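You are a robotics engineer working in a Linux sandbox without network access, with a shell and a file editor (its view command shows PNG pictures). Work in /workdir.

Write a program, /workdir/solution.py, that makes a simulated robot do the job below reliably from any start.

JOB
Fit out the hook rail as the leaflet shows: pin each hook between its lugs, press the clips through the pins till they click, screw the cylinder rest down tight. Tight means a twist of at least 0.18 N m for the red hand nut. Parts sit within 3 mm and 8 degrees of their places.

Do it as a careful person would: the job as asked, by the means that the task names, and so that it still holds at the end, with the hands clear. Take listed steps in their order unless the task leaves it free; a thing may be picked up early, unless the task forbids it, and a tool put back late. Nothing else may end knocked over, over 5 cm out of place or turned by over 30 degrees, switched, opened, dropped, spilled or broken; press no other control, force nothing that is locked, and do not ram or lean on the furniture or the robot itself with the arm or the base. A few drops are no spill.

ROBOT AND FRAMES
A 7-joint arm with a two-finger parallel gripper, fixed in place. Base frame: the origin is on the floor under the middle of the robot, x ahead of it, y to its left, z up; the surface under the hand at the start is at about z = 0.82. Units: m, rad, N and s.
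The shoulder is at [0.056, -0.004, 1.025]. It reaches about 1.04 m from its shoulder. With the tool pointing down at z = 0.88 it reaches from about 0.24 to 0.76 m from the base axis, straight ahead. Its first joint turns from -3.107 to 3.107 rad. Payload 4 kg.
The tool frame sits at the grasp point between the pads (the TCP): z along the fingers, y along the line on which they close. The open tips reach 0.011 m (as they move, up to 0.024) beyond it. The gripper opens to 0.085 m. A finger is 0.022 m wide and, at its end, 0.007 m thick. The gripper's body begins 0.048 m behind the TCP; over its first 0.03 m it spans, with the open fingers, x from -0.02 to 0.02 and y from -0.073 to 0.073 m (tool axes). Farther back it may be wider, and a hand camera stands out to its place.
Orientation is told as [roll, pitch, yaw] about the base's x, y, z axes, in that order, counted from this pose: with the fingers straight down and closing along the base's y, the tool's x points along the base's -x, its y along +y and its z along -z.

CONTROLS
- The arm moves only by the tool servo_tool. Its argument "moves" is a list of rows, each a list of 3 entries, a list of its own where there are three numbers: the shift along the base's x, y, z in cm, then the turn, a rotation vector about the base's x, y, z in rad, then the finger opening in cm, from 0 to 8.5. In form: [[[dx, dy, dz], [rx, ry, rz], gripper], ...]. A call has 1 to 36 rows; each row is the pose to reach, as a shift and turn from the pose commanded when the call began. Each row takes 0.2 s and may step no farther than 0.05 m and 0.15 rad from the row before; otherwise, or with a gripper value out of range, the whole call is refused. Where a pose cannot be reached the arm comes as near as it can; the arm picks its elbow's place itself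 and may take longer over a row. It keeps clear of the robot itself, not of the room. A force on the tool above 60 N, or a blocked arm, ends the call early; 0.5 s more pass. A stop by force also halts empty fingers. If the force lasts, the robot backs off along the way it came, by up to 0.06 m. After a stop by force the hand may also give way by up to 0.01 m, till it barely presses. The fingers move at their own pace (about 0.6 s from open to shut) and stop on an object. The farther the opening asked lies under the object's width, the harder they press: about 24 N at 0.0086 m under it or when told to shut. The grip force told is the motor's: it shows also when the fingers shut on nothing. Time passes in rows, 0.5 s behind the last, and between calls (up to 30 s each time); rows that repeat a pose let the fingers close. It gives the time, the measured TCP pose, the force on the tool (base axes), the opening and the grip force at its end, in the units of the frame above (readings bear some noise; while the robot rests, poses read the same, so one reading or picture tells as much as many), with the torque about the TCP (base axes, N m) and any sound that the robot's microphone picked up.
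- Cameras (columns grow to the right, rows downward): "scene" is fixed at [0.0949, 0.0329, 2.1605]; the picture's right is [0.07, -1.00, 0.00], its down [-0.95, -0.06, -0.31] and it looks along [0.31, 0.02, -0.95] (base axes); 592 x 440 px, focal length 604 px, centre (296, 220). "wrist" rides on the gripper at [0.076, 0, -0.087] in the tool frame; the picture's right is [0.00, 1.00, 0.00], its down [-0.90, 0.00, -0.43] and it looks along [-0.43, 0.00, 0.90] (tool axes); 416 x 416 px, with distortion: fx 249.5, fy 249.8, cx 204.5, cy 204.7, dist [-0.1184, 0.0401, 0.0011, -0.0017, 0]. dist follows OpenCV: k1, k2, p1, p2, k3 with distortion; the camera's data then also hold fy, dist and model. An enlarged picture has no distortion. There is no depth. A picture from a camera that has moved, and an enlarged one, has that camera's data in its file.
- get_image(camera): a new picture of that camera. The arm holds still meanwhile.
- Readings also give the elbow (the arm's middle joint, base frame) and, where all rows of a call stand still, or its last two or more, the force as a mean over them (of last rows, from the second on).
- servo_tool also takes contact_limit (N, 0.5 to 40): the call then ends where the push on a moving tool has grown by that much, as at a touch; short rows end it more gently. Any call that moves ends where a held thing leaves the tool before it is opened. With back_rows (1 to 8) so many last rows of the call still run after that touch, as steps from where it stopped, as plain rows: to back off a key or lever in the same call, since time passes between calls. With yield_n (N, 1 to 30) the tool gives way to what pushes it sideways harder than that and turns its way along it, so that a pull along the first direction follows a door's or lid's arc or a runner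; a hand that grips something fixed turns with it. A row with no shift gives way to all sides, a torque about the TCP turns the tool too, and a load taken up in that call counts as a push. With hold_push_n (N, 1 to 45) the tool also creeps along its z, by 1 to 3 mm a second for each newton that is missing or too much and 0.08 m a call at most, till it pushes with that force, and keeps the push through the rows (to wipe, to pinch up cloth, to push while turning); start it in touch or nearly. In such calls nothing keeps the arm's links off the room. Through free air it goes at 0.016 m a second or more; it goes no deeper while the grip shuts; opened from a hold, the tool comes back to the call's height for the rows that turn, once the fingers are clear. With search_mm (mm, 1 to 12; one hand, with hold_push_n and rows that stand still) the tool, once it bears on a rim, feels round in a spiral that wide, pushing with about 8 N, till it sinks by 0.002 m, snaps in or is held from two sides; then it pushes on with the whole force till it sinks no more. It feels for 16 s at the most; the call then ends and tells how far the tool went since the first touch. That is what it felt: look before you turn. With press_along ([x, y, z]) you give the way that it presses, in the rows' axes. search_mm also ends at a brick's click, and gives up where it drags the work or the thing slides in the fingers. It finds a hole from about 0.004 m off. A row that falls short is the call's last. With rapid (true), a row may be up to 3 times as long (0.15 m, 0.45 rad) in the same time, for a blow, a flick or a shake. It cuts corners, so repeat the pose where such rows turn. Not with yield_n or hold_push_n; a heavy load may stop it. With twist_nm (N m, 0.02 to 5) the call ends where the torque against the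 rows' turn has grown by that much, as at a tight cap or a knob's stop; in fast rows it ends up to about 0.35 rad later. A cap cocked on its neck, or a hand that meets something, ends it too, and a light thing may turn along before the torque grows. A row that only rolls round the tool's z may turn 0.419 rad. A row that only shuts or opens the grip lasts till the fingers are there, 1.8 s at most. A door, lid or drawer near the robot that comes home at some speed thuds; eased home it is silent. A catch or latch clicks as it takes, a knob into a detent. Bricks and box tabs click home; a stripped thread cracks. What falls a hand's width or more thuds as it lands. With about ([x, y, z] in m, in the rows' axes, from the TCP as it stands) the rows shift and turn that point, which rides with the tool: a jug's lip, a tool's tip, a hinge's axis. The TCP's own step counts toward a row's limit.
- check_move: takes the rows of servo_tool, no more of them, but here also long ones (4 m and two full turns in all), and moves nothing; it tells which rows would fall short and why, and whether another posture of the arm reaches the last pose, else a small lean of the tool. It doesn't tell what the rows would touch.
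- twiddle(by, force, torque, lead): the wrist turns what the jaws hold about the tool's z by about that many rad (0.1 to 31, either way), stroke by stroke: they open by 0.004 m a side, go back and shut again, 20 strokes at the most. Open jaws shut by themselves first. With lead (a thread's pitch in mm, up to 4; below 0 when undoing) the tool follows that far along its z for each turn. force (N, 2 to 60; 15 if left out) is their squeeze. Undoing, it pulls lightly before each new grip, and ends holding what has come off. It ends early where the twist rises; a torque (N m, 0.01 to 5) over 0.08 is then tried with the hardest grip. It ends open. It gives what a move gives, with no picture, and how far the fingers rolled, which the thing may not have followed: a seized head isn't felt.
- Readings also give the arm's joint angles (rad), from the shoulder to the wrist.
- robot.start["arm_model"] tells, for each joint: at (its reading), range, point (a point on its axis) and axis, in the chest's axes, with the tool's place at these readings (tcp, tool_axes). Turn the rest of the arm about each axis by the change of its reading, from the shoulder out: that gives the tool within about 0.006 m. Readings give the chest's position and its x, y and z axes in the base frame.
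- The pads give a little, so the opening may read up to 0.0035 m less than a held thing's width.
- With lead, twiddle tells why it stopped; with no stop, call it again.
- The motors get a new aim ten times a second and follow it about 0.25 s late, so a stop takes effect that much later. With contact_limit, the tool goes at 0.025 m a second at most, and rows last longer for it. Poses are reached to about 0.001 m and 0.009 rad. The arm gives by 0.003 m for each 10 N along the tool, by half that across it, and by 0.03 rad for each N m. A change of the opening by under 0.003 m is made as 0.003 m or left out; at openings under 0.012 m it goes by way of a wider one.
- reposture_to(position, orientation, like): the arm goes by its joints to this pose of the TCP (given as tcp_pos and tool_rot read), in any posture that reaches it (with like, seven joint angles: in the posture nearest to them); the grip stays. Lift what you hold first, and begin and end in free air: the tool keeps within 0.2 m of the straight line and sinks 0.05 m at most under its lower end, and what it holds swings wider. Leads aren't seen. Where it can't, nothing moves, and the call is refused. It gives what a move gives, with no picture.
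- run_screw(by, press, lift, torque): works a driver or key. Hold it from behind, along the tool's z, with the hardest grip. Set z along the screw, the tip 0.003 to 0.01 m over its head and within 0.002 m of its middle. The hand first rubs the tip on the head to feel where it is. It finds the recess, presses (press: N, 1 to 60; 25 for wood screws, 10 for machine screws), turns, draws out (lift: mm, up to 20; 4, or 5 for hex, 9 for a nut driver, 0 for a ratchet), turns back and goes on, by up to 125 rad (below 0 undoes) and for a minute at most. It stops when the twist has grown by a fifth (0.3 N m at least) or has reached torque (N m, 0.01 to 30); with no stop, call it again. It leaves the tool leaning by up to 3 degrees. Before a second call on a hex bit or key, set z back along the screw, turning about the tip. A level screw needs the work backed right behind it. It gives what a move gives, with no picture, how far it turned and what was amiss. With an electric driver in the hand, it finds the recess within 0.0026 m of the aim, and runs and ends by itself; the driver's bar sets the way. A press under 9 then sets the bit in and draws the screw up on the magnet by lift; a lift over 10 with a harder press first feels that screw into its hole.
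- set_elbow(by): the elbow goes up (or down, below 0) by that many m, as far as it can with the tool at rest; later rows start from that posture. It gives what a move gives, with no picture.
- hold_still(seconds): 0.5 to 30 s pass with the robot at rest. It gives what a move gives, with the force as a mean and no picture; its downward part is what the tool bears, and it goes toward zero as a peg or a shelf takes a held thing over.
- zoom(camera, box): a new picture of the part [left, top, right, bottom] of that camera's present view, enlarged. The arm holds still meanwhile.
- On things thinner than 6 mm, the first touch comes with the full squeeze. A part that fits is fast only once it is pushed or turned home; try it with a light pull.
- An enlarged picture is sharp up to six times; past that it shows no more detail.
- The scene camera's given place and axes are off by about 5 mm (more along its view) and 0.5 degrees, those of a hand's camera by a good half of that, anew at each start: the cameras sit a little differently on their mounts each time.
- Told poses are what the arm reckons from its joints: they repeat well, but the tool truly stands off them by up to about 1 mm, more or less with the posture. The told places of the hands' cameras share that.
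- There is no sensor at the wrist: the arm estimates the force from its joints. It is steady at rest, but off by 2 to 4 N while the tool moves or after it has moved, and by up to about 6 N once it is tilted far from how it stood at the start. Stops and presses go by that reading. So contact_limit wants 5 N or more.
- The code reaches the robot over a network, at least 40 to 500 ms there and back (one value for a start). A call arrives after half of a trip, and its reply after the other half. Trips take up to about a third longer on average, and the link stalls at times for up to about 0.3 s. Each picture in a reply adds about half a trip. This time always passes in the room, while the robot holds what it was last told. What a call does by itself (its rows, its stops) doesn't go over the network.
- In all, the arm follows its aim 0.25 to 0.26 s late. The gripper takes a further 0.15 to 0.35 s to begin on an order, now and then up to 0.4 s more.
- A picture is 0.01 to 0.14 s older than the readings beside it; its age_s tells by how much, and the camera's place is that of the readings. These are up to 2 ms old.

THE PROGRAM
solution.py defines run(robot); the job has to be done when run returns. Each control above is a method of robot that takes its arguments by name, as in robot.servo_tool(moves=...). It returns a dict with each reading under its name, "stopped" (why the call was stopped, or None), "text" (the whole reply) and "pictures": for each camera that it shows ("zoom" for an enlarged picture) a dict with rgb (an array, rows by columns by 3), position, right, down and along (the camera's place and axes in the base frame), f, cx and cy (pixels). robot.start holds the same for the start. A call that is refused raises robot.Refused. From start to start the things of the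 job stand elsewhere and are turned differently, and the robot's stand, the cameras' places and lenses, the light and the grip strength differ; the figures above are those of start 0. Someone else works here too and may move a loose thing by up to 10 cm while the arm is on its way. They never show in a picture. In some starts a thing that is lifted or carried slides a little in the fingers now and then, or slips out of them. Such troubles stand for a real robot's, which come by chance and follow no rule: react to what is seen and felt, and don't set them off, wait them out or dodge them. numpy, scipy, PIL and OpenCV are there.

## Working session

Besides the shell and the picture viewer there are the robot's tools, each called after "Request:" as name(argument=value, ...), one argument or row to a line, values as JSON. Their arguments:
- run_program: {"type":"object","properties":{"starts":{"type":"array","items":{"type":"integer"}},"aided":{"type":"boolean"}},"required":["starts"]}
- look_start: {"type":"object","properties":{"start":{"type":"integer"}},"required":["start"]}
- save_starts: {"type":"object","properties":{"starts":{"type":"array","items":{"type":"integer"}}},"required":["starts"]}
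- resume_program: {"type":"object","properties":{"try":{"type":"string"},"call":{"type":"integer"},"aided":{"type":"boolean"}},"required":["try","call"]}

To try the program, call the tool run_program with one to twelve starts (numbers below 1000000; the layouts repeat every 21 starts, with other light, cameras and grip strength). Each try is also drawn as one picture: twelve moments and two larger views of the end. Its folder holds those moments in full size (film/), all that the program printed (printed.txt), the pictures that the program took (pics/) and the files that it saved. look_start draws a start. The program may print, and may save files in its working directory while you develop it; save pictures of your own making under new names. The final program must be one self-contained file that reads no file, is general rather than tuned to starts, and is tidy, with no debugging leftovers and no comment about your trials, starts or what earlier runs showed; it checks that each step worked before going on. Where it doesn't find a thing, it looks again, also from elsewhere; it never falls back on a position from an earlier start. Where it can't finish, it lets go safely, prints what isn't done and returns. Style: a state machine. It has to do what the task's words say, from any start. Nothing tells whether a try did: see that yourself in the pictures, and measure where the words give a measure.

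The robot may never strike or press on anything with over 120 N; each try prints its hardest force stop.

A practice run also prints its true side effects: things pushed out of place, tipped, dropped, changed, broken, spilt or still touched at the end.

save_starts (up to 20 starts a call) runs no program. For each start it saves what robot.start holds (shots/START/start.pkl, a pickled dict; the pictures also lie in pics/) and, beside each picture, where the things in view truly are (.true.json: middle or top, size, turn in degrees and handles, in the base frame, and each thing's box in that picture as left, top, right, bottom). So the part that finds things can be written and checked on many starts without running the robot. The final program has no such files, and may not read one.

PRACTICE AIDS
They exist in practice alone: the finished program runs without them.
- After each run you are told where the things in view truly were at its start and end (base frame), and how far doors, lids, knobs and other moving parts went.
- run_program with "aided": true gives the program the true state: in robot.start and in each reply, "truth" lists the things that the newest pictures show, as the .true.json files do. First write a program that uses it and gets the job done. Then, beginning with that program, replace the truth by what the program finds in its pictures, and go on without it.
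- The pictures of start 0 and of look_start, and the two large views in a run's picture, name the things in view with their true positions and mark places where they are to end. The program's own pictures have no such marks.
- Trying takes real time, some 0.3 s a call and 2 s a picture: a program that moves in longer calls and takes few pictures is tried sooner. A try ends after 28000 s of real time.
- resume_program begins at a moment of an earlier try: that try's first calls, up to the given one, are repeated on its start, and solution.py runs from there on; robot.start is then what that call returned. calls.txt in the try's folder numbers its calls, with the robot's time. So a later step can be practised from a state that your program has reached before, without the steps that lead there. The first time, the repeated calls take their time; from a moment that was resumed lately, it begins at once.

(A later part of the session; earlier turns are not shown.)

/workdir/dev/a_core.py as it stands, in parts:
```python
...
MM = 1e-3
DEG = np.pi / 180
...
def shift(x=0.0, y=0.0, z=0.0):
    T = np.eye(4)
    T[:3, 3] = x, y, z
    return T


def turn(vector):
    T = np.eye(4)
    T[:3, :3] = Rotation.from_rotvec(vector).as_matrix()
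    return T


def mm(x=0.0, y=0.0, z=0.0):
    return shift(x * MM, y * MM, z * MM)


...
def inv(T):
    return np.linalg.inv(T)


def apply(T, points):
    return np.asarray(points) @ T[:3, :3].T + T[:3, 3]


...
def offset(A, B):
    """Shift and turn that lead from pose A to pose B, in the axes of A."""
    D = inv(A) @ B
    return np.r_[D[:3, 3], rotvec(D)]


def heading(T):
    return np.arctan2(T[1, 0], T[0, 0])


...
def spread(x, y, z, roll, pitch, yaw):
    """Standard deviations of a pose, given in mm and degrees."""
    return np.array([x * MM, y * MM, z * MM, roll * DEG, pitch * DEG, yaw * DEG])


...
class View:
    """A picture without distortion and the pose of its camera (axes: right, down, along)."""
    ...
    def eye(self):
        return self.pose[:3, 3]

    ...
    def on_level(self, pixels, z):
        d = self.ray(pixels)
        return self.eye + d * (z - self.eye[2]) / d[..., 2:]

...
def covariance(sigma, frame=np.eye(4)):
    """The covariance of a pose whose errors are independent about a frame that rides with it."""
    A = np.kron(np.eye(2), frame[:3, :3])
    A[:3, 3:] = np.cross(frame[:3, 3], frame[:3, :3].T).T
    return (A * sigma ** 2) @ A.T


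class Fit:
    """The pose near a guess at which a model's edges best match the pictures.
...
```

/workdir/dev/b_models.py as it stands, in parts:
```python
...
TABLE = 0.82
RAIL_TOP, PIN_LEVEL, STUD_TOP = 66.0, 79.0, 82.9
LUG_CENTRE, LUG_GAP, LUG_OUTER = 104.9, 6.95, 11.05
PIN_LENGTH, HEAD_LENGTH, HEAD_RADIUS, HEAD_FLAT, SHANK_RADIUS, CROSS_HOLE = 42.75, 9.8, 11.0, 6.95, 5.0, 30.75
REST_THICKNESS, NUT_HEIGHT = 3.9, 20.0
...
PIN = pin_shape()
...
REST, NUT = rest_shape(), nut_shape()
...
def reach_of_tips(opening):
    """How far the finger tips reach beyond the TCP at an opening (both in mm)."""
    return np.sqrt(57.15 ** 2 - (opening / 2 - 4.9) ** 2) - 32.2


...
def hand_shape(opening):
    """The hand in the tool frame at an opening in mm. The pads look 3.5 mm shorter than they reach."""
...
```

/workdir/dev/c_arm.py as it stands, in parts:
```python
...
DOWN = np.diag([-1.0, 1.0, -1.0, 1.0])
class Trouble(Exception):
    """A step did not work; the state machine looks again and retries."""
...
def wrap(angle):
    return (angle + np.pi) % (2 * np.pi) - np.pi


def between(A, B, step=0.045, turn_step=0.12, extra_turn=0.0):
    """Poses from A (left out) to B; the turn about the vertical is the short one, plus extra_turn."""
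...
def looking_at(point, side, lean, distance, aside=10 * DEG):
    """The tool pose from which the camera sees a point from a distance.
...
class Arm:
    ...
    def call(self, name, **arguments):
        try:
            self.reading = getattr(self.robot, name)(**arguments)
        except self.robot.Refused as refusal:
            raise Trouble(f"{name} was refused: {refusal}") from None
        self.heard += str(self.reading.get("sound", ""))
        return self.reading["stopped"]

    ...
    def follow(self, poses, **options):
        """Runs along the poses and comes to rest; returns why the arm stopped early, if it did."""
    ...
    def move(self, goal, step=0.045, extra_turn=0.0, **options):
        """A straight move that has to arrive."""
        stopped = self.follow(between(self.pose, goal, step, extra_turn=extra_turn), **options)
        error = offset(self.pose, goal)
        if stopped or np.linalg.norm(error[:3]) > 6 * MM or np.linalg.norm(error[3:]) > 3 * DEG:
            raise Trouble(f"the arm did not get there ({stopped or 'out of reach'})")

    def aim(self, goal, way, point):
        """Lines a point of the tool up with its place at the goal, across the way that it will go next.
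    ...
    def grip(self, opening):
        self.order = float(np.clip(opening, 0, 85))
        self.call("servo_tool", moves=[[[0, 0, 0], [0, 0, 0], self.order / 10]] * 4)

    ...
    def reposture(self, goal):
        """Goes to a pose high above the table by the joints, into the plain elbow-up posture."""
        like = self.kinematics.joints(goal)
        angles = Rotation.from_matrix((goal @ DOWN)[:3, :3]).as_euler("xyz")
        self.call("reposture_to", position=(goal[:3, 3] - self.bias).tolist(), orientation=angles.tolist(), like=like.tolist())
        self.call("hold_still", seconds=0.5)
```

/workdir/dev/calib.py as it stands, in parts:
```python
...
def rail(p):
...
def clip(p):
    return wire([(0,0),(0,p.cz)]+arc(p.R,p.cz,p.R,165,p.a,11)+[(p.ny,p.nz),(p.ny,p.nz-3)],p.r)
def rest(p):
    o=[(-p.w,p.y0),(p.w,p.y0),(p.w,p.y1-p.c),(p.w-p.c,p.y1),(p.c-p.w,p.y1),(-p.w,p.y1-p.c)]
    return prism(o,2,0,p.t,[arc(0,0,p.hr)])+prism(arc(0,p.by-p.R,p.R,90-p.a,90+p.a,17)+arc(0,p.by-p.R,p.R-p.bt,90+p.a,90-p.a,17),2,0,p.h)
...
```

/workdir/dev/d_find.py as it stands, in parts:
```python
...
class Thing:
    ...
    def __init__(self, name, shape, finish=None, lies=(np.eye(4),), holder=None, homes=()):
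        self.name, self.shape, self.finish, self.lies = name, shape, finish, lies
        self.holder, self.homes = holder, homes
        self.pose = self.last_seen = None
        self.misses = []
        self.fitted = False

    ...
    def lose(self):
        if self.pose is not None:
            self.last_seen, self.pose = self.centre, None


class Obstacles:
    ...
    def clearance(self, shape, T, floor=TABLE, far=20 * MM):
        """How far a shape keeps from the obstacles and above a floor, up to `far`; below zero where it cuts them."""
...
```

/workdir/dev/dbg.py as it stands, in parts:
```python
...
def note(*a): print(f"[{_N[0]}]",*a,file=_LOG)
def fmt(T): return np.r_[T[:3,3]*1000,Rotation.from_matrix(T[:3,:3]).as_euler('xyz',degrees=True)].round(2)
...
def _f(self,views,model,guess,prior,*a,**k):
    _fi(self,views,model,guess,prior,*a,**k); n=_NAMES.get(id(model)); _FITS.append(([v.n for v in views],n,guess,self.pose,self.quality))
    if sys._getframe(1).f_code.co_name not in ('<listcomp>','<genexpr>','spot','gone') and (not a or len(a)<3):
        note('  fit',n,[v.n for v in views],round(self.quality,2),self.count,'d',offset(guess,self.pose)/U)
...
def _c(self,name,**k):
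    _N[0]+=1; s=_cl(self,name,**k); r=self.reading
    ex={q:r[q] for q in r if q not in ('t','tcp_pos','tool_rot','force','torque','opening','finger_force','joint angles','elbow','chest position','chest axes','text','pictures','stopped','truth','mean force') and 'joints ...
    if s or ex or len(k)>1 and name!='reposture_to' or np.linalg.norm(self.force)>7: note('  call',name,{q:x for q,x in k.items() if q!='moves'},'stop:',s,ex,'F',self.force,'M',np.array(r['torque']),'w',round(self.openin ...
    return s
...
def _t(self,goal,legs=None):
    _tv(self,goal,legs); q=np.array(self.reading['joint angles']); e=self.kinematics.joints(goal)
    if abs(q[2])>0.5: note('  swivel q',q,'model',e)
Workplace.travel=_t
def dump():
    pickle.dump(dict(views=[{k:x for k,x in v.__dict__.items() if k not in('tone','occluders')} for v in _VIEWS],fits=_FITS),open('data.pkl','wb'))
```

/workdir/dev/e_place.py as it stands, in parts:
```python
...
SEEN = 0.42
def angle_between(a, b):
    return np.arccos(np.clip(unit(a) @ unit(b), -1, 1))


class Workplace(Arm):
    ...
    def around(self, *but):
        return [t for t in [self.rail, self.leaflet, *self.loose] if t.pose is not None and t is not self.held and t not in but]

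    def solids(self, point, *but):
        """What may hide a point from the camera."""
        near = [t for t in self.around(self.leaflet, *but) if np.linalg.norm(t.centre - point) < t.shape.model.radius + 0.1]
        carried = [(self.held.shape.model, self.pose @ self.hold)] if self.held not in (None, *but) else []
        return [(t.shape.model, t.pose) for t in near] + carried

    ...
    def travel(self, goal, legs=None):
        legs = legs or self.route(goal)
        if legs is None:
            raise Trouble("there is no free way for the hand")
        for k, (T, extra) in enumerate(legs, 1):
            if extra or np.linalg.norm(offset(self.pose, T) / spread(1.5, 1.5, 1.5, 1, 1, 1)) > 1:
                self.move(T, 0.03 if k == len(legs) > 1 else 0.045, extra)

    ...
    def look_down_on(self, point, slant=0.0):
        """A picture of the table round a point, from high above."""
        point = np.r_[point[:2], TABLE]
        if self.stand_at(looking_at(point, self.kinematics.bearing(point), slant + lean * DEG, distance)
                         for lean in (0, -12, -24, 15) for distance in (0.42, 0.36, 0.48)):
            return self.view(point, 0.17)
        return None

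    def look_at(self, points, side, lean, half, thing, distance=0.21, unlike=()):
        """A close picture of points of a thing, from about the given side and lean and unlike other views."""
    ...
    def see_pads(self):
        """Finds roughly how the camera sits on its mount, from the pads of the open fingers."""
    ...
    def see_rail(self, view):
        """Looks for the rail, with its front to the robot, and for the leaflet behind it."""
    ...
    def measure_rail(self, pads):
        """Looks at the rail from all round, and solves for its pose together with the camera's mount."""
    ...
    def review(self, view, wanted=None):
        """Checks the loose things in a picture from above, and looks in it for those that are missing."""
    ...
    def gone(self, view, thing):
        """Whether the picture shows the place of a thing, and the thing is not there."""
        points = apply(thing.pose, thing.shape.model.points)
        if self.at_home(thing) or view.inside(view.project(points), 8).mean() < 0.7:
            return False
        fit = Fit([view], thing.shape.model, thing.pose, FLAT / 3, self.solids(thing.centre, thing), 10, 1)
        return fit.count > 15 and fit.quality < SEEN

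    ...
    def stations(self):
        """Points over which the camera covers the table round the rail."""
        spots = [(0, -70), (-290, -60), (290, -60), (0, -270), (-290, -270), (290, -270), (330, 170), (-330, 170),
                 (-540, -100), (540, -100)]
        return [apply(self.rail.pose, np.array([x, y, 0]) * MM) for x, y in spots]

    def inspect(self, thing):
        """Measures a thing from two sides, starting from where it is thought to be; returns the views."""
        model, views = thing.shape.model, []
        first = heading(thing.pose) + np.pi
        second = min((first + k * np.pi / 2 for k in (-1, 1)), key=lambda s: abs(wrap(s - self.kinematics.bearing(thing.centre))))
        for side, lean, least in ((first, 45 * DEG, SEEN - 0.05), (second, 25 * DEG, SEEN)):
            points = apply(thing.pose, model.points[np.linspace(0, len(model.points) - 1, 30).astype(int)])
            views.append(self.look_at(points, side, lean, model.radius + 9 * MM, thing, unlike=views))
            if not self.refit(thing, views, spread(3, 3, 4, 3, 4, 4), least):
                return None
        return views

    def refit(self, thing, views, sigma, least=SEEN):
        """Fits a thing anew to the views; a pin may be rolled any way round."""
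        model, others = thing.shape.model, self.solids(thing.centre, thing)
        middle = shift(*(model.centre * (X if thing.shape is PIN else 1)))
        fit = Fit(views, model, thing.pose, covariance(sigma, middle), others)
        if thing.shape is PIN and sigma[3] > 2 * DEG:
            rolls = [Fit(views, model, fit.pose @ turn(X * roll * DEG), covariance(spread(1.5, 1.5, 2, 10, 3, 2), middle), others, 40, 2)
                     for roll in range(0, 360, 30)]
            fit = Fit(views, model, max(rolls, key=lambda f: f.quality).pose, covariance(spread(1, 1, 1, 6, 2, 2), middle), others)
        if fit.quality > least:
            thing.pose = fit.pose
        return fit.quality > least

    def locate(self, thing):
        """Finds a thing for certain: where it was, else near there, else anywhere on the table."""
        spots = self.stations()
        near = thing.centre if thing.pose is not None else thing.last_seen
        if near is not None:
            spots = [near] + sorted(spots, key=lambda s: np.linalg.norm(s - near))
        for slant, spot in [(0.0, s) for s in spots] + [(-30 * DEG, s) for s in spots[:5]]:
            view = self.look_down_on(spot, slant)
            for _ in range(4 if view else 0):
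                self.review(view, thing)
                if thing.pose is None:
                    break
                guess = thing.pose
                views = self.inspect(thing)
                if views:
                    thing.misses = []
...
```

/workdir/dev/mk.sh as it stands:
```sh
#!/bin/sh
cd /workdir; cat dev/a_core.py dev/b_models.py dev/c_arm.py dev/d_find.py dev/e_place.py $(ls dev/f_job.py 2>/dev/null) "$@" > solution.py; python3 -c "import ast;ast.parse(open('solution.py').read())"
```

View /workdir/tmp/a.png

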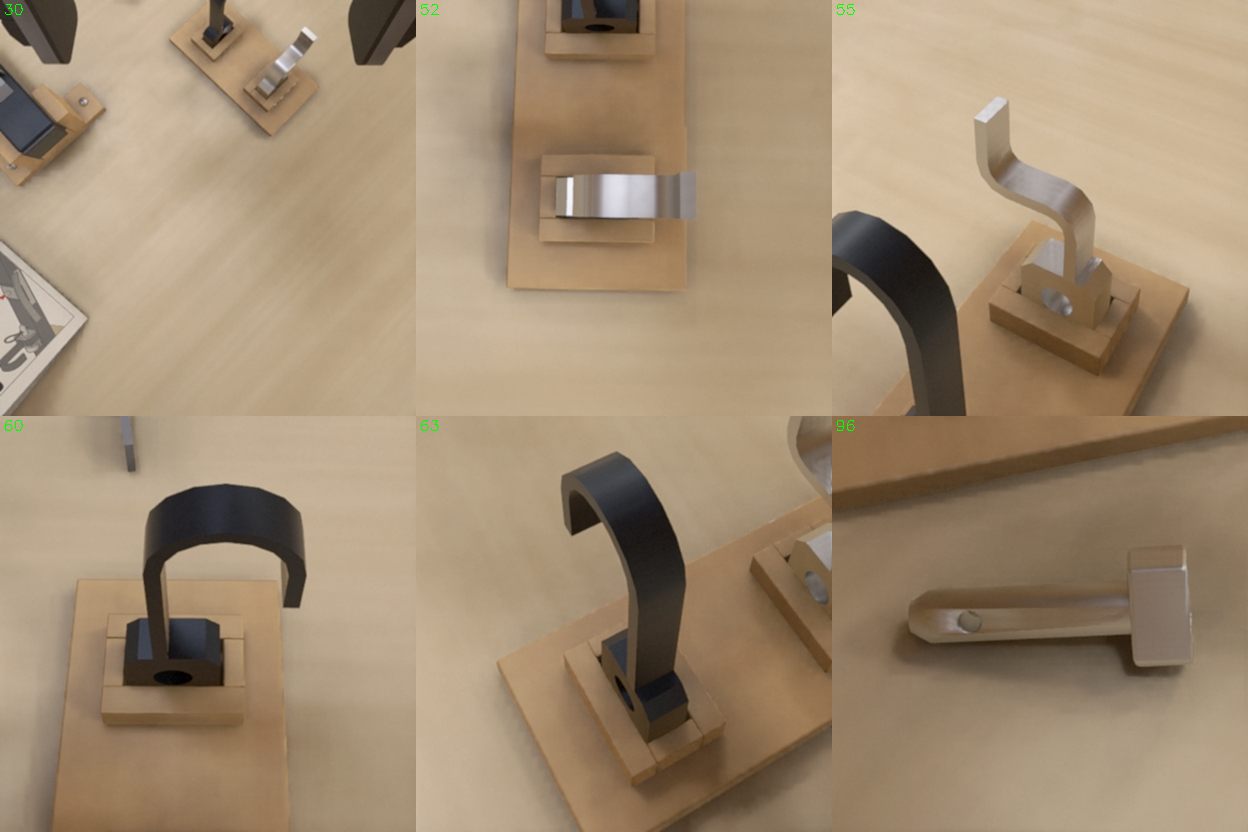

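```bash
cd /workdir; python3 - <<'E'
s=open('dev/e_place.py').read()
s=s.replace("return fit.count > 15 and fit.quality < SEEN","return fit.count > 15 and fit.quality < (0.3 if thing.shape is PIN else SEEN)")
a=s.index('    def inspect(self')
s=s[:a]+'''    def inspect(self, thing):
        """Measures a thing from two sides, starting from where it is thought to be; tells whether it was there."""
        model, views = thing.shape.model, []
        first = heading(thing.pose) + np.pi
        second = min((first + k * np.pi / 2 for k in (-1, 1)), key=lambda s: abs(wrap(s - self.kinematics.bearing(thing.centre))))
        for side, lean, least in ((first, 45 * DEG, SEEN - 0.05), (second, 25 * DEG, SEEN)):
            points = apply(thing.pose, model.points[np.linspace(0, len(model.points) - 1, 30).astype(int)])
            views.append(self.look_at(points, side, lean, model.radius + 9 * MM, thing, unlike=views))
            if thing in self.hooks and self.tell_hooks_apart(thing, views) is not thing:
                return False
            if not self.refit(thing, views, spread(3, 3, 4, 3, 4, 4), least):
                return False
        return True

    def tell_hooks_apart(self, thing, views):
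        """Which hook is at the place of one, since they look alike from above; puts a mix-up right."""
        others, sigma = self.solids(thing.centre, *self.hooks), spread(3, 3, 4, 3, 4, 4)
        fits = [(Fit(views, hook.shape.model, thing.pose @ turn(way), covariance(sigma, shift(*hook.shape.model.centre)), others), hook)
                for hook in self.hooks if hook is thing or not hook.fitted for way in (0 * Z, np.pi * Z)]
        fit, hook = max(fits, key=lambda pair: pair[0].quality)
        if fit.quality < 0.55:
            return None
        thing.pose = hook.pose
        hook.pose = fit.pose
        return hook

    def refit(self, thing, views, sigma, least=SEEN):
        """Fits a thing anew to the views; a pin may be rolled any way round."""
        model, others = thing.shape.model, self.solids(thing.centre, thing)
        middle = shift(*(model.centre * (X if thing.shape is PIN else 1)))
        fit = Fit(views, model, thing.pose, covariance(sigma, middle), others)
        if thing.shape is PIN and sigma[3] > 2 * DEG:
            rolls = [Fit(views, model, fit.pose @ turn(X * roll * DEG), covariance(spread(1.5, 1.5, 2, 10, 3, 2), middle), others, 40, 2)
                     for roll in range(0, 360, 30)]
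            fit = Fit(views, model, max(rolls, key=lambda f: f.quality).pose, covariance(spread(1, 1, 1, 6, 2, 2), middle), others)
        if fit.quality > least:
            thing.pose = fit.pose
        return fit.quality > least

    def locate(self, thing):
        """Finds a thing for certain: where it was, else near there, else anywhere on the table."""
        spots = self.stations()
        near = thing.centre if thing.pose is not None else thing.last_seen
        if near is not None:
            spots = [near] + sorted(spots, key=lambda s: np.linalg.norm(s - near))
        thing.misses = []
        for slant, spot in [(0.0, s) for s in spots] + [(-30 * DEG, s) for s in spots[:5]]:
            for _ in range(4):
                view = self.look_down_on(spot, slant)
                if view:
                    self.review(view, thing)
                guess = thing.pose
                if guess is None:
                    break
                if self.inspect(thing):
                    thing.misses = []
                    return
                thing.misses.append(guess)
                if thing.pose is not None and np.linalg.norm(offset(guess, thing.pose)[:3]) < 25 * MM:
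                    thing.lose()
        raise Trouble(f"the {thing.name} was not found")
'''
open('dev/e_place.py','w').write(s)
E
cat > dev/f_job.py <<'E'


# ---------------------------------------------------------------- ways to take a part and to set it down

class Grasp:
    """The tool's pose in a part's frame, with the pads on both sides of a point (mm, degrees).

    Without spin the pads close along y and the camera is toward -x; a lean below zero tips the hand toward
    its camera. side shifts the pads toward the camera, and depth is how far their tips pass the point.
    """

    def __init__(self, point, width, cost, spin=0, roll=0, lean=0, side=0, depth=8):
        R = Rotation.from_euler("ZXY", (spin, roll, lean), degrees=True).as_rotvec()
        self.tool = mm(*point) @ turn(R) @ DOWN @ mm(side, 0, depth - reach_of_tips(width))
        self.point, self.width, self.cost = np.array(point) * MM, width, cost


def corner_grasps(point, width, depths, spins=(0, 180), rolls=(0,)):
    """Slanting grasps with the corners of the pads, by which a part that has fallen over is set up again."""
    return [Grasp(point, width, 3 + (max(depths) - depth) / 2, spin, roll, lean, side, depth)
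            for spin, roll, lean, side, depth in product(spins, rolls, (-60, -45, -35, 35, 45, 60), (-7.5, 7.5), depths)]


def hook_grasps(point, depth, edgewise):
    grasps = [Grasp(point, 12, 0.7 * (spin > 0) + abs(lean) / 40, spin, lean=lean, depth=depth)
              for spin, lean in product((-90, 90), (0, -12, 12, -25, 25, -40, 40))]
    return grasps + [g for spot, width in (edgewise, ((0, 0, 0), 26)) for g in corner_grasps(spot, width, (3, 2, 4.5))]


def pin_grasps():
    grasps, edge = [], np.arccos(HEAD_FLAT / HEAD_RADIUS)
    for roll, way, lean, side, depth in product(range(0, 360, 10), (1, -1), (0, -5, -10, -20, -30, 10, 25), (8, 10, 0, -6), (6, 4.5, 3)):
        across = np.array([0, np.cos(roll * DEG), np.sin(roll * DEG)])
        cut = HEAD_RADIUS * (1 - np.cos(max(edge - np.arccos(abs(across[2])), 0)))
        point = across * np.sign(across[2]) * cut / 2 - X * HEAD_LENGTH / 2
        cost = 0.6 * (way < 0) + abs(side - 8) / 10 + (6 - depth) / 4 + 0.8 * (0.1 < cut < 4)
        grasps.append(Grasp(point, 2 * HEAD_RADIUS - cut, cost, 90 - 90 * way, roll * way, lean * way, side * way, depth))
    return grasps + [Grasp((20, 0, 0), 2 * SHANK_RADIUS, 3 + abs(lean) / 90, spin, roll, lean, 0, 4)
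                     for spin, roll, lean in product((0, 180), range(0, 360, 20), (0, -45, 45, -65, 65))]


def clip_grasps():
    return [Grasp((0, 9.45, 37.8), 21.3, 0.7 * (way > 0) + abs(lean - 10) / 25 + abs(roll) / 15, 90 - 90 * way, roll, lean * way, -3 * way)
            for way, lean, roll in product((1, -1), (10, 5, 20, 30, 40), (0, -10, 10, -20, 20))]


def rest_grasps():
    return [Grasp(apply(mm(y=-182.4 / MM) @ turn(Z * a * DEG), (0, 148.5, 12)), 3.2, abs(a) / 12 + abs(lean) / 30, a + spin, lean=lean, depth=depth)
            for a, spin, (lean, depth) in product((0, -9.5, 9.5, -17, 17), (0, 180), ((0, 6.5), (-15, 3.5), (15, 3.5), (-30, 2), (30, 2)))]


def nut_grasps():
    grasps = [Grasp((0, 0, 14), 26.5, abs(lean) / 30, spin + (180 if roll else 0), roll, lean, depth=5.5)
              for spin, roll, lean in product(range(0, 360, 60), (0, 180), (0, -15, 15, -30, 30, -45, 45, -60, 60, -90, 90))]
    return grasps


class Goal:
    """A pose for a part, reached along `way` over the last `run` mm; the hand may slant by `slant` at most."""

    def __init__(self, pose, run, way=-Z, cost=0.0, slant=60 * DEG, final=False):
        self.pose, self.run, self.way, self.cost, self.slant, self.final = pose, run * MM, way, cost, slant, final

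    def short(self, pose):
        """How far a pose lies before the goal, along the way."""
        return (self.pose[:3, 3] - pose[:3, 3]) @ self.way

    def before(self, distance):
        return shift(*(-distance * self.way)) @ self.pose


class Step:
    """A step of the leaflet: a part, its seat on the rail, and the point of the part that goes in first."""

    def __init__(self, part, seat, run, grasps, lead=(0, 0, 0), way=-Z):
        self.part, self.seat, self.run, self.way = part, seat, run, way
        self.grasps, self.lead = sorted(grasps, key=lambda g: g.cost), np.array(lead) * MM


def slant_of(T):
    return angle_between(T[:3, 2], -Z)


# ---------------------------------------------------------------- the job

BACK_OFF = 40
PART_WAY = 17.5
TIGHT = 0.3


class Job(Workplace):
    """The state machine. Each state is a method that returns the next one, or raises Trouble."""

    def __init__(self, robot):
        super().__init__(robot)
        hooks = [hook_grasps((0, -8, 68), 18, ((0, -13, 52), 35.9)), hook_grasps((0, -5, 37), 11, ((0, -26, 57), 4))]
        pins, clips, self.steps = pin_grasps(), clip_grasps(), []
        for k, side in enumerate((-1, 1)):
            pin = mm(side * (LUG_CENTRE + LUG_OUTER), 0, PIN_LEVEL) @ turn(Z * np.pi * k)
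            self.steps += [Step(self.hooks[k], mm(side * LUG_CENTRE, -0.3, PIN_LEVEL), 30, hooks[k], (0, 0, -13)),
                           Step(self.pins[k], pin, PIN_LENGTH + 4, pins, (PIN_LENGTH, 0, 0), X),
                           Step(self.clips[k], pin @ mm(CROSS_HOLE, 0, -12.9), 22, clips)]
        self.steps += [Step(self.rest, mm(z=RAIL_TOP), 21, rest_grasps()),
                       Step(self.nut, mm(z=RAIL_TOP + REST_THICKNESS), 18, nut_grasps())]
        self.step = self.grasp = self.goal = self.back = None
        self.gap, self.jams, self.tight, self.surveyed = 85, 0, False, False

    @property
    def part(self):
        return self.step.part

    def run(self):
        state, troubles = self.survey, 0
        while state:
            try:
                state = state()
            except Trouble as trouble:
                troubles += 1
                print(f"Trouble: {trouble}.")
                state = self.recover if troubles < 12 else None

    # ------------------------------------------------------------ planning

    def seat(self, step):
        """Where the part of a step belongs; a clip belongs in its pin as that really lies."""
        seat = self.rail.pose @ step.seat
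        if step.part in self.clips:
            pin = self.pins[self.clips.index(step.part)].pose
            miss = offset(seat @ mm(-CROSS_HOLE, 0, 12.9), pin)
            seat = seat @ mm(0, 0, 12.9) @ shift(*apply(inv(seat @ mm(0, 0, 12.9)) @ pin, X * CROSS_HOLE * MM) * (1, 1, 0))
            seat = seat @ turn(X * np.clip(miss[3], -3 * DEG, 3 * DEG)) @ mm(0, 0, -12.9)
        return Goal(seat, step.run, seat[:3, :3] @ step.way, final=True)

    def engaged(self):
        """Whether the part is on its way into its seat, so that it can only go on or back."""
        seat, pose = self.seat(self.step), self.part.pose
        short = seat.short(pose)
        return (self.part in [*self.pins, *self.clips, self.nut] and short < seat.run - 6 * MM
                and np.linalg.norm(apply(pose, self.step.lead) - apply(seat.before(short), self.step.lead)) < 2.5 * MM
                and angle_between(pose[:3, :3] @ self.step.way, seat.way) < 12 * DEG)

    def seated(self, step):
        miss = offset(self.seat(step).pose, step.part.pose)
        turned = angle_between(step.part.pose[:3, 2], Z) if step.part is self.nut else np.linalg.norm(miss[3:])
        return np.linalg.norm(miss[:3]) < 2.2 * MM and turned < 6.5 * DEG

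    def goals(self, engaged, seating=True):
        """Where the part may go next, cheapest first: its seat, part way into it, or a free spot on the table."""
        seat, part, goals = self.seat(self.step), self.part, []
        if part is self.nut and seating:
            goals += [Goal(seat.pose @ turn(Z * a * DEG), self.step.run, slant=6 * DEG, final=True) for a in range(0, 360, 15)]
        elif seating:
            goals.append(seat)
        if part in self.pins and seating:
            goals += [Goal(seat.before(PART_WAY * MM) @ turn(X * roll * DEG), self.step.run - PART_WAY, seat.way, 4 + abs(roll) / 10)
                      for roll in range(-180, 180, 5)]
        if not engaged:
            obstacles = Obstacles(self.around(part))
            spots = [self.rail.pose @ mm(x, y) for x in range(-240, 241, 40) for y in (-110, -150, -190)]
            spots = [T for T in spots if 0.38 < np.linalg.norm(T[:2, 3]) < 0.62]
            spot = max(spots, key=lambda T: obstacles.clearance(NUT, T, 0, 0.12))
            goals += [Goal(spot @ turn(Z * a * DEG) @ shift(*-apply(lie, part.shape.model.centre) * (1, 1, 0)) @ lie, 10, cost=cost)
                      for lie, cost in part.rests for a in range(0, 360, 30)]
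        return sorted(goals, key=lambda g: g.cost)

    def effort(self, obstacles, T, width, ends):
        """The cost of working at a tool pose, and the opening with which to come and go; None if it cannot be done.

        The hand comes or goes with open fingers along its own z, and with shut ones to the poses in `ends`.
        """
        back = T @ mm(z=-BACK_OFF)
        strain = max(self.kinematics.strain(P) for P in (T, back, *ends, shift(z=15 * MM) @ ends[-1]))
        room = obstacles.clearance(hand_shape(round(width)), T) if strain < 1 else 0
        if room < 0.8 * MM:
            return None
        room = min([room] + [obstacles.clearance(hand_shape(round(width)), P) for end in ends for P in between(T, end, 10 * MM)])
        for gap in (width + 12, width + 7):
            free = min(room, *(obstacles.clearance(hand_shape(round(gap)), P) for P in [T, *between(T, back, 10 * MM)]))
            if free > (1.5 if gap > width + 10 else 0.8) * MM:
                return strain + (slant_of(T) / (40 * DEG)) ** 2 + 0.5 * max(2.5 - free / MM, 0) + 0.3 * (gap < width + 10), gap
        return None

    def best_goal(self, goals, hold, width, limit=np.inf):
        """The cheapest goal under a limit for a part that is held so: (cost, goal, opening), or None."""
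        obstacles, best, tool = Obstacles(self.around(self.part)), None, inv(hold)
        for goal in goals:
            if goal.cost >= limit:
                break
            if slant_of(goal.pose @ tool) < goal.slant:
                effort = self.effort(obstacles, goal.pose @ tool, width, [goal.before(goal.run) @ tool])
                if effort and goal.cost + effort[0] < limit:
                    limit = goal.cost + effort[0]
                    best = limit, goal, effort[1]
        return best

    def best_grasp(self):
        """The cheapest grasp with which the part gets on toward its seat, and the opening to come with."""
        part, engaged = self.part, self.engaged()
        goals, obstacles = self.goals(engaged), Obstacles(self.around(part))
        options = []
        for grasp in self.step.grasps:
            T = part.pose @ grasp.tool
            if slant_of(T) < 62 * DEG:
                options.append((grasp.cost + (slant_of(T) / (40 * DEG)) ** 2, grasp, T))
        best, limit = None, np.inf
        for least, grasp, T in sorted(options, key=lambda option: option[0]):
            if least >= limit:
                break
            effort = self.effort(obstacles, T, grasp.width, [shift(z=(0 if engaged else 25 * MM)) @ T])
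            onward = effort and self.best_goal(goals, inv(grasp.tool), grasp.width, limit - grasp.cost - effort[0])
            if onward:
                best, limit = (grasp, effort[1]), grasp.cost + effort[0] + onward[0]
        if best is None:
            raise Trouble(f"there is no way to take the {part.name}")
        return best

    def way_out(self):
        """Tool poses that lift the held part, after drawing it from under the rail if need be."""
        obstacles, low = Obstacles(self.around(self.part.holder)), shift(z=8 * MM) @ self.pose
        least = min(self.room(obstacles, low) - 1 * MM, 3 * MM)
        for distance, a in product((0, 15, 30, 45, 60), np.arange(12) * 30 * DEG):
            aside = mm(distance * np.cos(a), distance * np.sin(a)) @ low
            poses = between(low, aside, 8 * MM) + between(aside, shift(z=0.07) @ aside, 8 * MM)
            if all(self.room(obstacles, T) > least for T in poses) and self.kinematics.strain(aside) < 1:
                return [low, aside, shift(z=18 * MM) @ aside]
        return [shift(z=18 * MM) @ low]

    # ------------------------------------------------------------ small moves and looks

    def creep(self, end, limit, step=1.5):
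        """Moves the tool slowly to a pose; tells whether a touch of `limit` N stopped it."""
        stopped = self.follow(between(self.pose, end, step * MM, 0.03), contact_limit=limit)
        if stopped and "contact" not in stopped:
            raise Trouble(f"the arm stopped ({stopped})")
        return bool(stopped)

    def see_hold(self):
        """Measures how the part sits in the fingers, and returns the picture."""
        model, pads = self.part.shape.model, shift(*apply(self.hold, self.grasp.point))
        view = self.view(apply(self.pose @ self.hold, model.centre), model.radius + 14 * MM)
        others = self.solids(self.pose[:3, 3], self.part)
        fits = [Fit([view], model, view.tool @ self.hold, covariance(sigma, inv(self.hold) @ pads), others, 200)
                for sigma in (spread(0.7, 0.7, 0.7, 2, 2, 1.5), spread(4, 1, 4, 4, 9, 3))]
        fit = fits[fits[1].quality > fits[0].quality + 0.03]
        if fit.quality < SEEN:
            raise Trouble(f"the {self.part.name} was not made out in the fingers")
        self.hold = inv(view.tool) @ fit.pose
        return view

    def let_go(self):
        """Opens the fingers a little and draws the hand back."""
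        if self.held:
            self.held.pose, self.held = self.pose @ self.hold, None
        self.back = self.pose @ mm(z=-BACK_OFF)
        self.grip(self.gap)
        self.move(self.back, 8 * MM)
        self.back = None

    # ------------------------------------------------------------ the states

    def survey(self):
        """Finds the rail, sets the camera right against it, and takes a first look at the loose things."""
        scene, base = View(self.robot.start["pictures"]["scene"]), self.kinematics.shoulder
        middle = self.kinematics.bearing(scene.on_level(scene.size / 2, TABLE))
        self.move(shift(z=max(1.2 - self.pose[2, 3], 0.01)) @ self.pose)
        for bearing in middle + np.array([0, 25, -25, 50, -50]) * DEG:
            spot = np.r_[base[:2] + 0.54 * np.array([np.cos(bearing), np.sin(bearing)]), TABLE]
            self.reposture(looking_at(spot, bearing, 0, 0.5, 0))
            pads = self.see_pads()
            if self.see_rail(self.view(spot, 1)):
                break
        else:
            raise Trouble("the rail was not found")
        self.measure_rail(pads)
        for spot in self.stations()[:3]:
            view = self.look_down_on(spot)
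            if view:
                self.review(view)
        self.surveyed = True
        return self.choose

    def choose(self):
        """Takes up the first step of the leaflet that is not done."""
        self.step = next((step for step in self.steps if not step.part.fitted), None)
        self.jams = 0
        return self.find if self.step else self.finish

    def find(self):
        self.locate(self.part)
        return self.judge

    def check(self):
        """Looks at the part where it was let go."""
        return self.judge if self.inspect(self.part) else self.find

    def judge(self):
        self.part.fitted = self.seated(self.step) and (self.part is not self.nut or self.tight)
        return self.choose if self.part.fitted else self.pick

    def pick(self):
        part, engaged = self.part, self.engaged()
        self.grasp, self.gap = self.best_grasp()
        self.grip(self.gap)
        self.travel(part.pose @ self.grasp.tool @ mm(z=-BACK_OFF))
        view = self.view(part.centre, part.shape.model.radius + 9 * MM)
        if not self.refit(part, [view], spread(0.5, 0.5, 0.4, 0.7, 0.7, 0.7)):
            raise Trouble(f"the {part.name} is no longer where it was")
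        T, self.back = part.pose @ self.grasp.tool, self.pose
        self.aim(T @ mm(z=-BACK_OFF + 5), T[:3, 2], np.zeros(3))
        if self.creep(T, 8, 3):
            raise Trouble(f"the fingers met something on their way to the {part.name}")
        self.grip(0)
        if not -4 < self.opening - self.grasp.width < 2.5:
            raise Trouble(f"the fingers did not close on the {part.name} as they should")
        self.held, self.hold, self.back = part, inv(self.pose) @ part.pose, None
        if engaged:
            return self.tighten if part is self.nut else self.push_on
        for T in self.way_out():
            if self.creep(T, 15, 4):
                self.let_go()
                raise Trouble(f"the {part.name} is caught on something")
        return self.carry

    def choose_goal(self, engaged):
        best = self.best_goal(self.goals(engaged, self.jams % 4 < 3 or engaged), self.hold, self.grasp.width)
        if best is None:
            raise Trouble(f"there is no way to set the {self.part.name} down as it is held")
        _, self.goal, self.gap = best
        return shift(z=8 * MM) @ self.goal.before(self.goal.run) @ inv(self.hold)

    def carry(self):
        """Brings the part before its goal, and makes sure there how it is held."""
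        self.see_hold()
        for _ in range(4):
            self.travel(self.choose_goal(False))
            self.see_hold()
            if np.linalg.norm(offset(self.pose, self.choose_goal(False)) / spread(5, 5, 5, 5, 5, 5)) < 1:
                return self.set_down
        raise Trouble(f"the {self.part.name} keeps shifting in the fingers")

    def set_down(self):
        goal, tool = self.goal, inv(self.hold)
        self.back = self.pose
        self.move(goal.before(goal.run) @ tool, 4 * MM)
        self.aim(goal.before(goal.run) @ tool, goal.way, apply(self.hold, self.step.lead))
        return self.push_in

    def push_on(self):
        """Rolls a pin that is part way in toward the right way up, or lines a clip up again."""
        self.see_hold()
        self.choose_goal(True)
        now = self.pose @ self.hold
        if self.part in self.pins:
            end = self.goal.before(max(self.goal.short(now), PART_WAY * MM * self.goal.final))
            out = shift(*(self.goal.way * (self.goal.short(now) - self.goal.short(end)))) @ now
            poses = between(now, out, 2 * MM) + between(out, end, 2 * MM, 0.04)
            if self.follow([P @ inv(self.hold) for P in poses], contact_limit=20):
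                self.let_go()
                return self.check
        return self.push_in

    def push_in(self):
        """Slides the part along the way into its goal, by feel."""
        goal, tool = self.goal, inv(self.hold)
        if self.part in self.clips and goal.final:
            stages = [(14.5, 6, 1), (-3, 38, 1.5)]
        elif self.part is self.nut and goal.final:
            stages = [(4, 5, 1)]
        else:
            stages = [(6, 10, 1.5), (-2 if goal.final or goal.way[2] < -0.5 else 0, 6, 1)]
        for short, limit, step in stages:
            ahead = goal.short(self.pose @ self.hold) - short * MM
            if ahead > 0 and self.creep(shift(*(ahead * goal.way)) @ self.pose, limit, step):
                break
        short = goal.short(self.pose @ self.hold)
        if self.part is self.nut and goal.final:
            return self.tighten
        if short > 2.5 * MM and goal.final and self.back is not None:
            self.jams += 1
            self.creep(goal.before(goal.run) @ tool, 25, 3)
            raise Trouble(f"the {self.part.name} stuck {short / MM:.0f} mm before its seat")
        self.let_go()
        return self.check

    def tighten(self):
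        self.held.pose, self.held, self.back = self.pose @ self.hold, None, None
        for _ in range(5):
            stopped = self.call("twiddle", by=25, force=20, torque=TIGHT, lead=1.25)
            self.order = self.opening
            if stopped:
                break
        self.nut.pose, self.tight = self.pose @ self.hold, bool(stopped)
        self.let_go()
        return self.check

    def recover(self):
        """Gets the hand free after a trouble, and goes on from what it then holds."""
        if self.held and self.opening < max(self.grasp.width - 5, 0.7):
            self.held.pose, self.held = self.pose @ self.hold, None
            self.part.lose()
        if not self.held and self.order < self.gap:
            self.grip(self.gap)
        if self.back is not None:
            back, self.back = self.back, None
            self.move(back, 8 * MM)
        if self.held:
            return self.carry
        return self.find if self.step else self.choose if self.surveyed else self.survey

    def finish(self):
        self.look_down_on(self.rail.pose[:3, 3])
        return None


def run(robot):
    Job(robot).run()
E
python3 - <<'E'
s=open('/workdir/dev/d_find.py').read()
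s=s.replace("        self.holder, self.homes = holder, homes\n","        self.holder, self.homes = holder, homes\n        self.rests = [(lies[0], 25)]\n")
open('/workdir/dev/d_find.py','w').write(s)
s=open('/workdir/dev/dbg.py').read()
s=s.replace("    if abs(q[2])>0.5: note","    if abs(q[2])>1.3: note")
s+='''
def _wrap(name):
    f=getattr(Job,name)
    def g(self,*a,**k):
        t=time.time(); p=self.step.part if self.step else None
        note('==',name,p.name if p else '','t',round(self.reading['t']))
        try: r=f(self,*a,**k)
        except Trouble as e: note('!! TROUBLE',e); raise
        if name=='judge': note('  seat miss',offset(self.seat(self.step).pose,p.pose)/U if np.linalg.norm(offset(self.seat(self.step).pose,p.pose)[:3])<.05 else fmt(p.pose),'fitted',p.fitted)
        if name=='survey': note('  mount',offset(np.eye(4),self.mount)/U,'rail',fmt(self.rail.pose),'missing',[t.name for t in self.loose if t.pose is None])
        return r
    g.__name__=name; setattr(Job,name,g)
for _n in 'survey find check judge pick carry set_down push_on push_in tighten recover finish'.split(): _wrap(_n)
_bg=Job.best_grasp
def _b(self):
    t=time.time(); g,gap=_bg(self); note('  grasp',g.args,'gap',round(gap),'slant',round(slant_of(self.part.pose@g.tool)/DEG),round(time.time()-t,1),'s'); return g,gap
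Job.best_grasp=_b
_gi=Grasp.__init__
def _g(self,*a,**k): _gi(self,*a,**k); self.args=[np.round(x,1).tolist() for x in a]+list(k.items())
Grasp.__init__=_g
_cr=Job.creep
def _c2(self,end,*a):
    r=_cr(self,end,*a)
    if self.held and self.goal and sys._getframe(1).f_code.co_name=='push_in': note('  part vs goal',offset(self.goal.pose,self.pose@self.hold)/U)
    return r
Job.creep=_c2
_sh=Job.see_hold
def _s(self):
    h=self.hold; v=_sh(self); c=shift(*apply(h,self.grasp.point)); note('  hold change (tool axes)',offset(c,self.hold@inv(h)@c)/U,'w',round(self.opening,1)); return v
Job.see_hold=_s
_cg=Job.choose_goal
def _cg2(self,e):
    o=self.goal; r=_cg(self,e)
    if not self.goal.final: note('  goal cost',self.goal.cost)
    return r
Job.choose_goal=_cg2
_run=run
def run(robot):
    try: _run(robot)
    finally: dump()
'''
s=s.replace("if sys._getframe(1).f_code.co_name not in ('<listcomp>','<genexpr>','spot','gone') and (not a or len(a)<3):","if sys._getframe(1).f_code.co_name not in ('<listcomp>','<genexpr>','spot','gone','tell_hooks_apart','measure_rail') and (not a or len(a)<3):")
s=s.replace("if s or ex or len(k)>1 and name!='reposture_to' or np.linalg.norm(self.force)>7:","if s or ex or name=='twiddle' or np.linalg.norm(self.force)>5:")
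open('/workdir/dev/dbg.py','w').write(s)
s=open('/workdir/dev/f_job.py').read()
s=s.replace("apply(mm(y=-182.4 / MM) @ turn(Z * a * DEG), (0, 148.5, 12))","apply(shift(y=-182.4) @ turn(Z * a * DEG), (0, 148.5, 12))")
open('/workdir/dev/f_job.py','w').write(s)
E
dev/mk.sh dev/dbg.py; cat > tmp/plan0.py <<'E'
exec(open('/workdir/dev/tools.py').read())
class R: pass
def job(n):
    r=R(); r.start=pickle.load(open(f'/workdir/shots/{n}/start.pkl','rb')); return Job(r)
def P(x,y,z,a,b,c):
    T=mm(x,y,z); T[:3,:3]=Rotation.from_euler('xyz',(a,b,c),degrees=True).as_matrix(); return T
_gi=Grasp.__init__
def _g(self,*a,**k): _gi(self,*a,**k); self.args=[np.round(x,1).tolist() for x in a]+list(k.items())
Grasp.__init__=_g
E
python3 - <<'E'
exec(open('/workdir/tmp/plan0.py').read())
t=time.time(); j=job(8); print(time.time()-t)
D=pickle.load(open('runs/014_start8/data.pkl','rb'))
last=lambda n:[f for f in D['fits'] if f[1]==n][-1][3]
j.rail.pose=P(643.08,-238.69,819.58,0,.1,-134.9); j.leaflet.pose=last('LEAFLET'); j.blocks[0].pose=last('HOOK_BLOCK'); j.blocks[1].pose=last('PIN_BLOCK')
j.rest.pose=P(594.59,-127.7,819.61,0,0,-144.6); j.nut.pose=P(501.35,-172.88,819.04,0,0,-101.8)
j.hooks[1].pose=P(703.77,62.78,840,0,0,-134); j.hooks[0].pose=P(658.22,14.08,840,0,0,-134)
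j.clips[0].pose=P(291.58,-415.57,827.54,-2.24,-.62,-173.15); j.clips[1].pose=P(299.66,-471,827.48,-2.2,-.44,-172.83)
j.pins[0].pose=P(347.05,-414.75,842.38,-.32,.45,-81.62); j.pins[1].pose=P(473.64,-417.07,830.23,137.01,8.88,-96.09)
for s in j.steps:
    j.step=s
    for k in range(6):
        t=time.time(); e=j.engaged(); g,gap=j.best_grasp(); c,goal,gap2=j.best_goal(j.goals(e),inv(g.tool),g.width)
        print(s.part.name,e,g.args,gap,'->',round(c,2),goal.cost,gap2,round(time.time()-t,1),'s')
        s.part.pose=goal.pose
        if goal.final: break
    s.part.fitted=True
E
```

```text
0.4253518581390381
cylinder hook False [[0, -8, 68], 12, 0.3, -90, ('lean', 12), ('depth', 18)] 24 -> 0.19 0.0 24 0.1 s
left pin False [[-4.9, 0.0, 0.0], 22.0, 0.6, 0, 0, 10, 10, 4.5] 34.0 -> 4.9 4.5 34.0 1.0 s
left pin True [[-4.9, 0.0, 0.0], 22.0, 0.8, 0, 10, -5, 8, 3] 34.0 -> 1.48 0.0 34.0 0.7 s
left clip False [[0.0, 9.4, 37.8], 21.3, 0.0, 180, 0, -10, 3] 33.3 -> 0.42 0.0 33.3 0.0 s
hose hook False [[0, -5, 37], 12, 0.0, -90, ('lean', 0), ('depth', 11)] 24 -> 0.0 0.0 24 0.0 s
right pin False [[-4.9, 0.2, 0.3], 21.3, 1.6, 0, 240, 0, 8, 3] 33.28201800363854 -> 14.04 13.5 33.28201800363854 2.3 s
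right pin True [[-4.9, 0.0, 2.0], 18.0, 0.4, 0, 270, 0, 8, 4.5] 29.95 -> 11.25 11.0 29.95 2.0 s
right pin True [[-4.9, -0.2, 0.3], 21.3, 1.2, 0, 300, 0, 8, 4.5] 33.28201800363854 -> 8.25 8.0 33.28201800363854 2.2 s
right pin True [[-4.9, -0.0, 0.0], 22.0, 0.4, 0, 330, 0, 8, 4.5] 34.0 -> 5.25 5.0 34.0 1.8 s
right pin True [[-4.9, 0.0, 0.0], 22.0, 0.6, 0, 0, -5, 10, 4.5] 34.0 -> 0.02 0.0 34.0 0.4 s
right clip False [[0.0, 9.4, 37.8], 21.3, 0.0, 180, 0, -10, 3] 33.3 -> 0.06 0.0 33.3 0.0 s
cylinder rest False [[0.0, -33.9, 12.0], 3.2, 0.0, 0, ('lean', 0), ('depth', 6.5)] 15.2 -> 0.0 0.0 15.2 0.0 s
hand nut False [[0, 0, 14], 26.5, 0.0, 0, 0, 0, ('depth', 5.5)] 38.5 -> 0.0 0.0 38.5 0.4 s
```

Request:
run_program(
  starts=[0],
  aided=true,
)

```text
start 0: the program ran to its end; ended at 1509 s after 623 calls; force stops 0; side effects: hr nut is still touched; picture: runs/015_start0/film.png
truly, at the start (base frame, m): cylinder hook middle [0.533, 0.349, 0.873], turned -122.0 degrees; clevis pin middle [0.609, -0.145, 0.845], turned 5.0 degrees; hose hook middle [0.569, 0.404, 0.865], turned -122.0 degrees; clevis pin middle [0.614, -0.2, 0.845], turned 5.0 degrees; cylinder rest middle [0.454, 0.074, 0.828], turned 58.0 degrees; hitch clip middle [0.605, -0.256, 0.852], turned -85.0 degrees; hitch clip middle [0.661, -0.251, 0.852], turned -85.0 degrees; red hand nut middle [0.466, -0.159, 0.83], turned -23.0 degrees; pin block middle [0.618, -0.199, 0.832], turned -85.0 degrees; leaflet middle [0.816, -0.02, 0.953], turned -84.0 degrees
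truly, at the end (base frame, m): cylinder hook middle [0.616, 0.189, 0.931], turned -90.0 degrees; clevis pin middle [0.625, 0.186, 0.901], turned -90.0 degrees; hose hook middle [0.618, -0.019, 0.923], turned -90.0 degrees; clevis pin middle [0.625, -0.016, 0.901], turned 90.0 degrees; cylinder rest middle [0.609, 0.085, 0.894], turned -90.0 degrees; hitch clip middle [0.636, 0.171, 0.911], turned -91.0 degrees; hitch clip middle [0.614, -0.001, 0.911], turned 90.0 degrees; red hand nut middle [0.625, 0.085, 0.926], turned 46.0 degrees; leaflet middle [0.816, -0.02, 0.953], turned -84.0 degrees; pin block middle [0.618, -0.199, 0.832], turned -85.0 degrees; hook block middle [0.558, 0.372, 0.829], turned -122.0 degrees
Trouble: the hand nut keeps shifting in the fingers.
Trouble: the hand nut keeps shifting in the fingers.
Trouble: the hand nut keeps shifting in the fingers.
Trouble: the hand nut keeps shifting in the fingers.
Trouble: the hand nut keeps shifting in the fingers.
Trouble: the hand nut keeps shifting in the fingers.
Trouble: the hand nut keeps shifting in the fingers.
Trouble: the hand nut keeps shifting in the fingers.
Trouble: the hand nut keeps shifting in the fingers.
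Trouble: the hand nut keeps shifting in the fingers.
Trouble: the hand nut keeps shifting in the fingers.
Trouble: the hand nut keeps shifting in the fingers.
```

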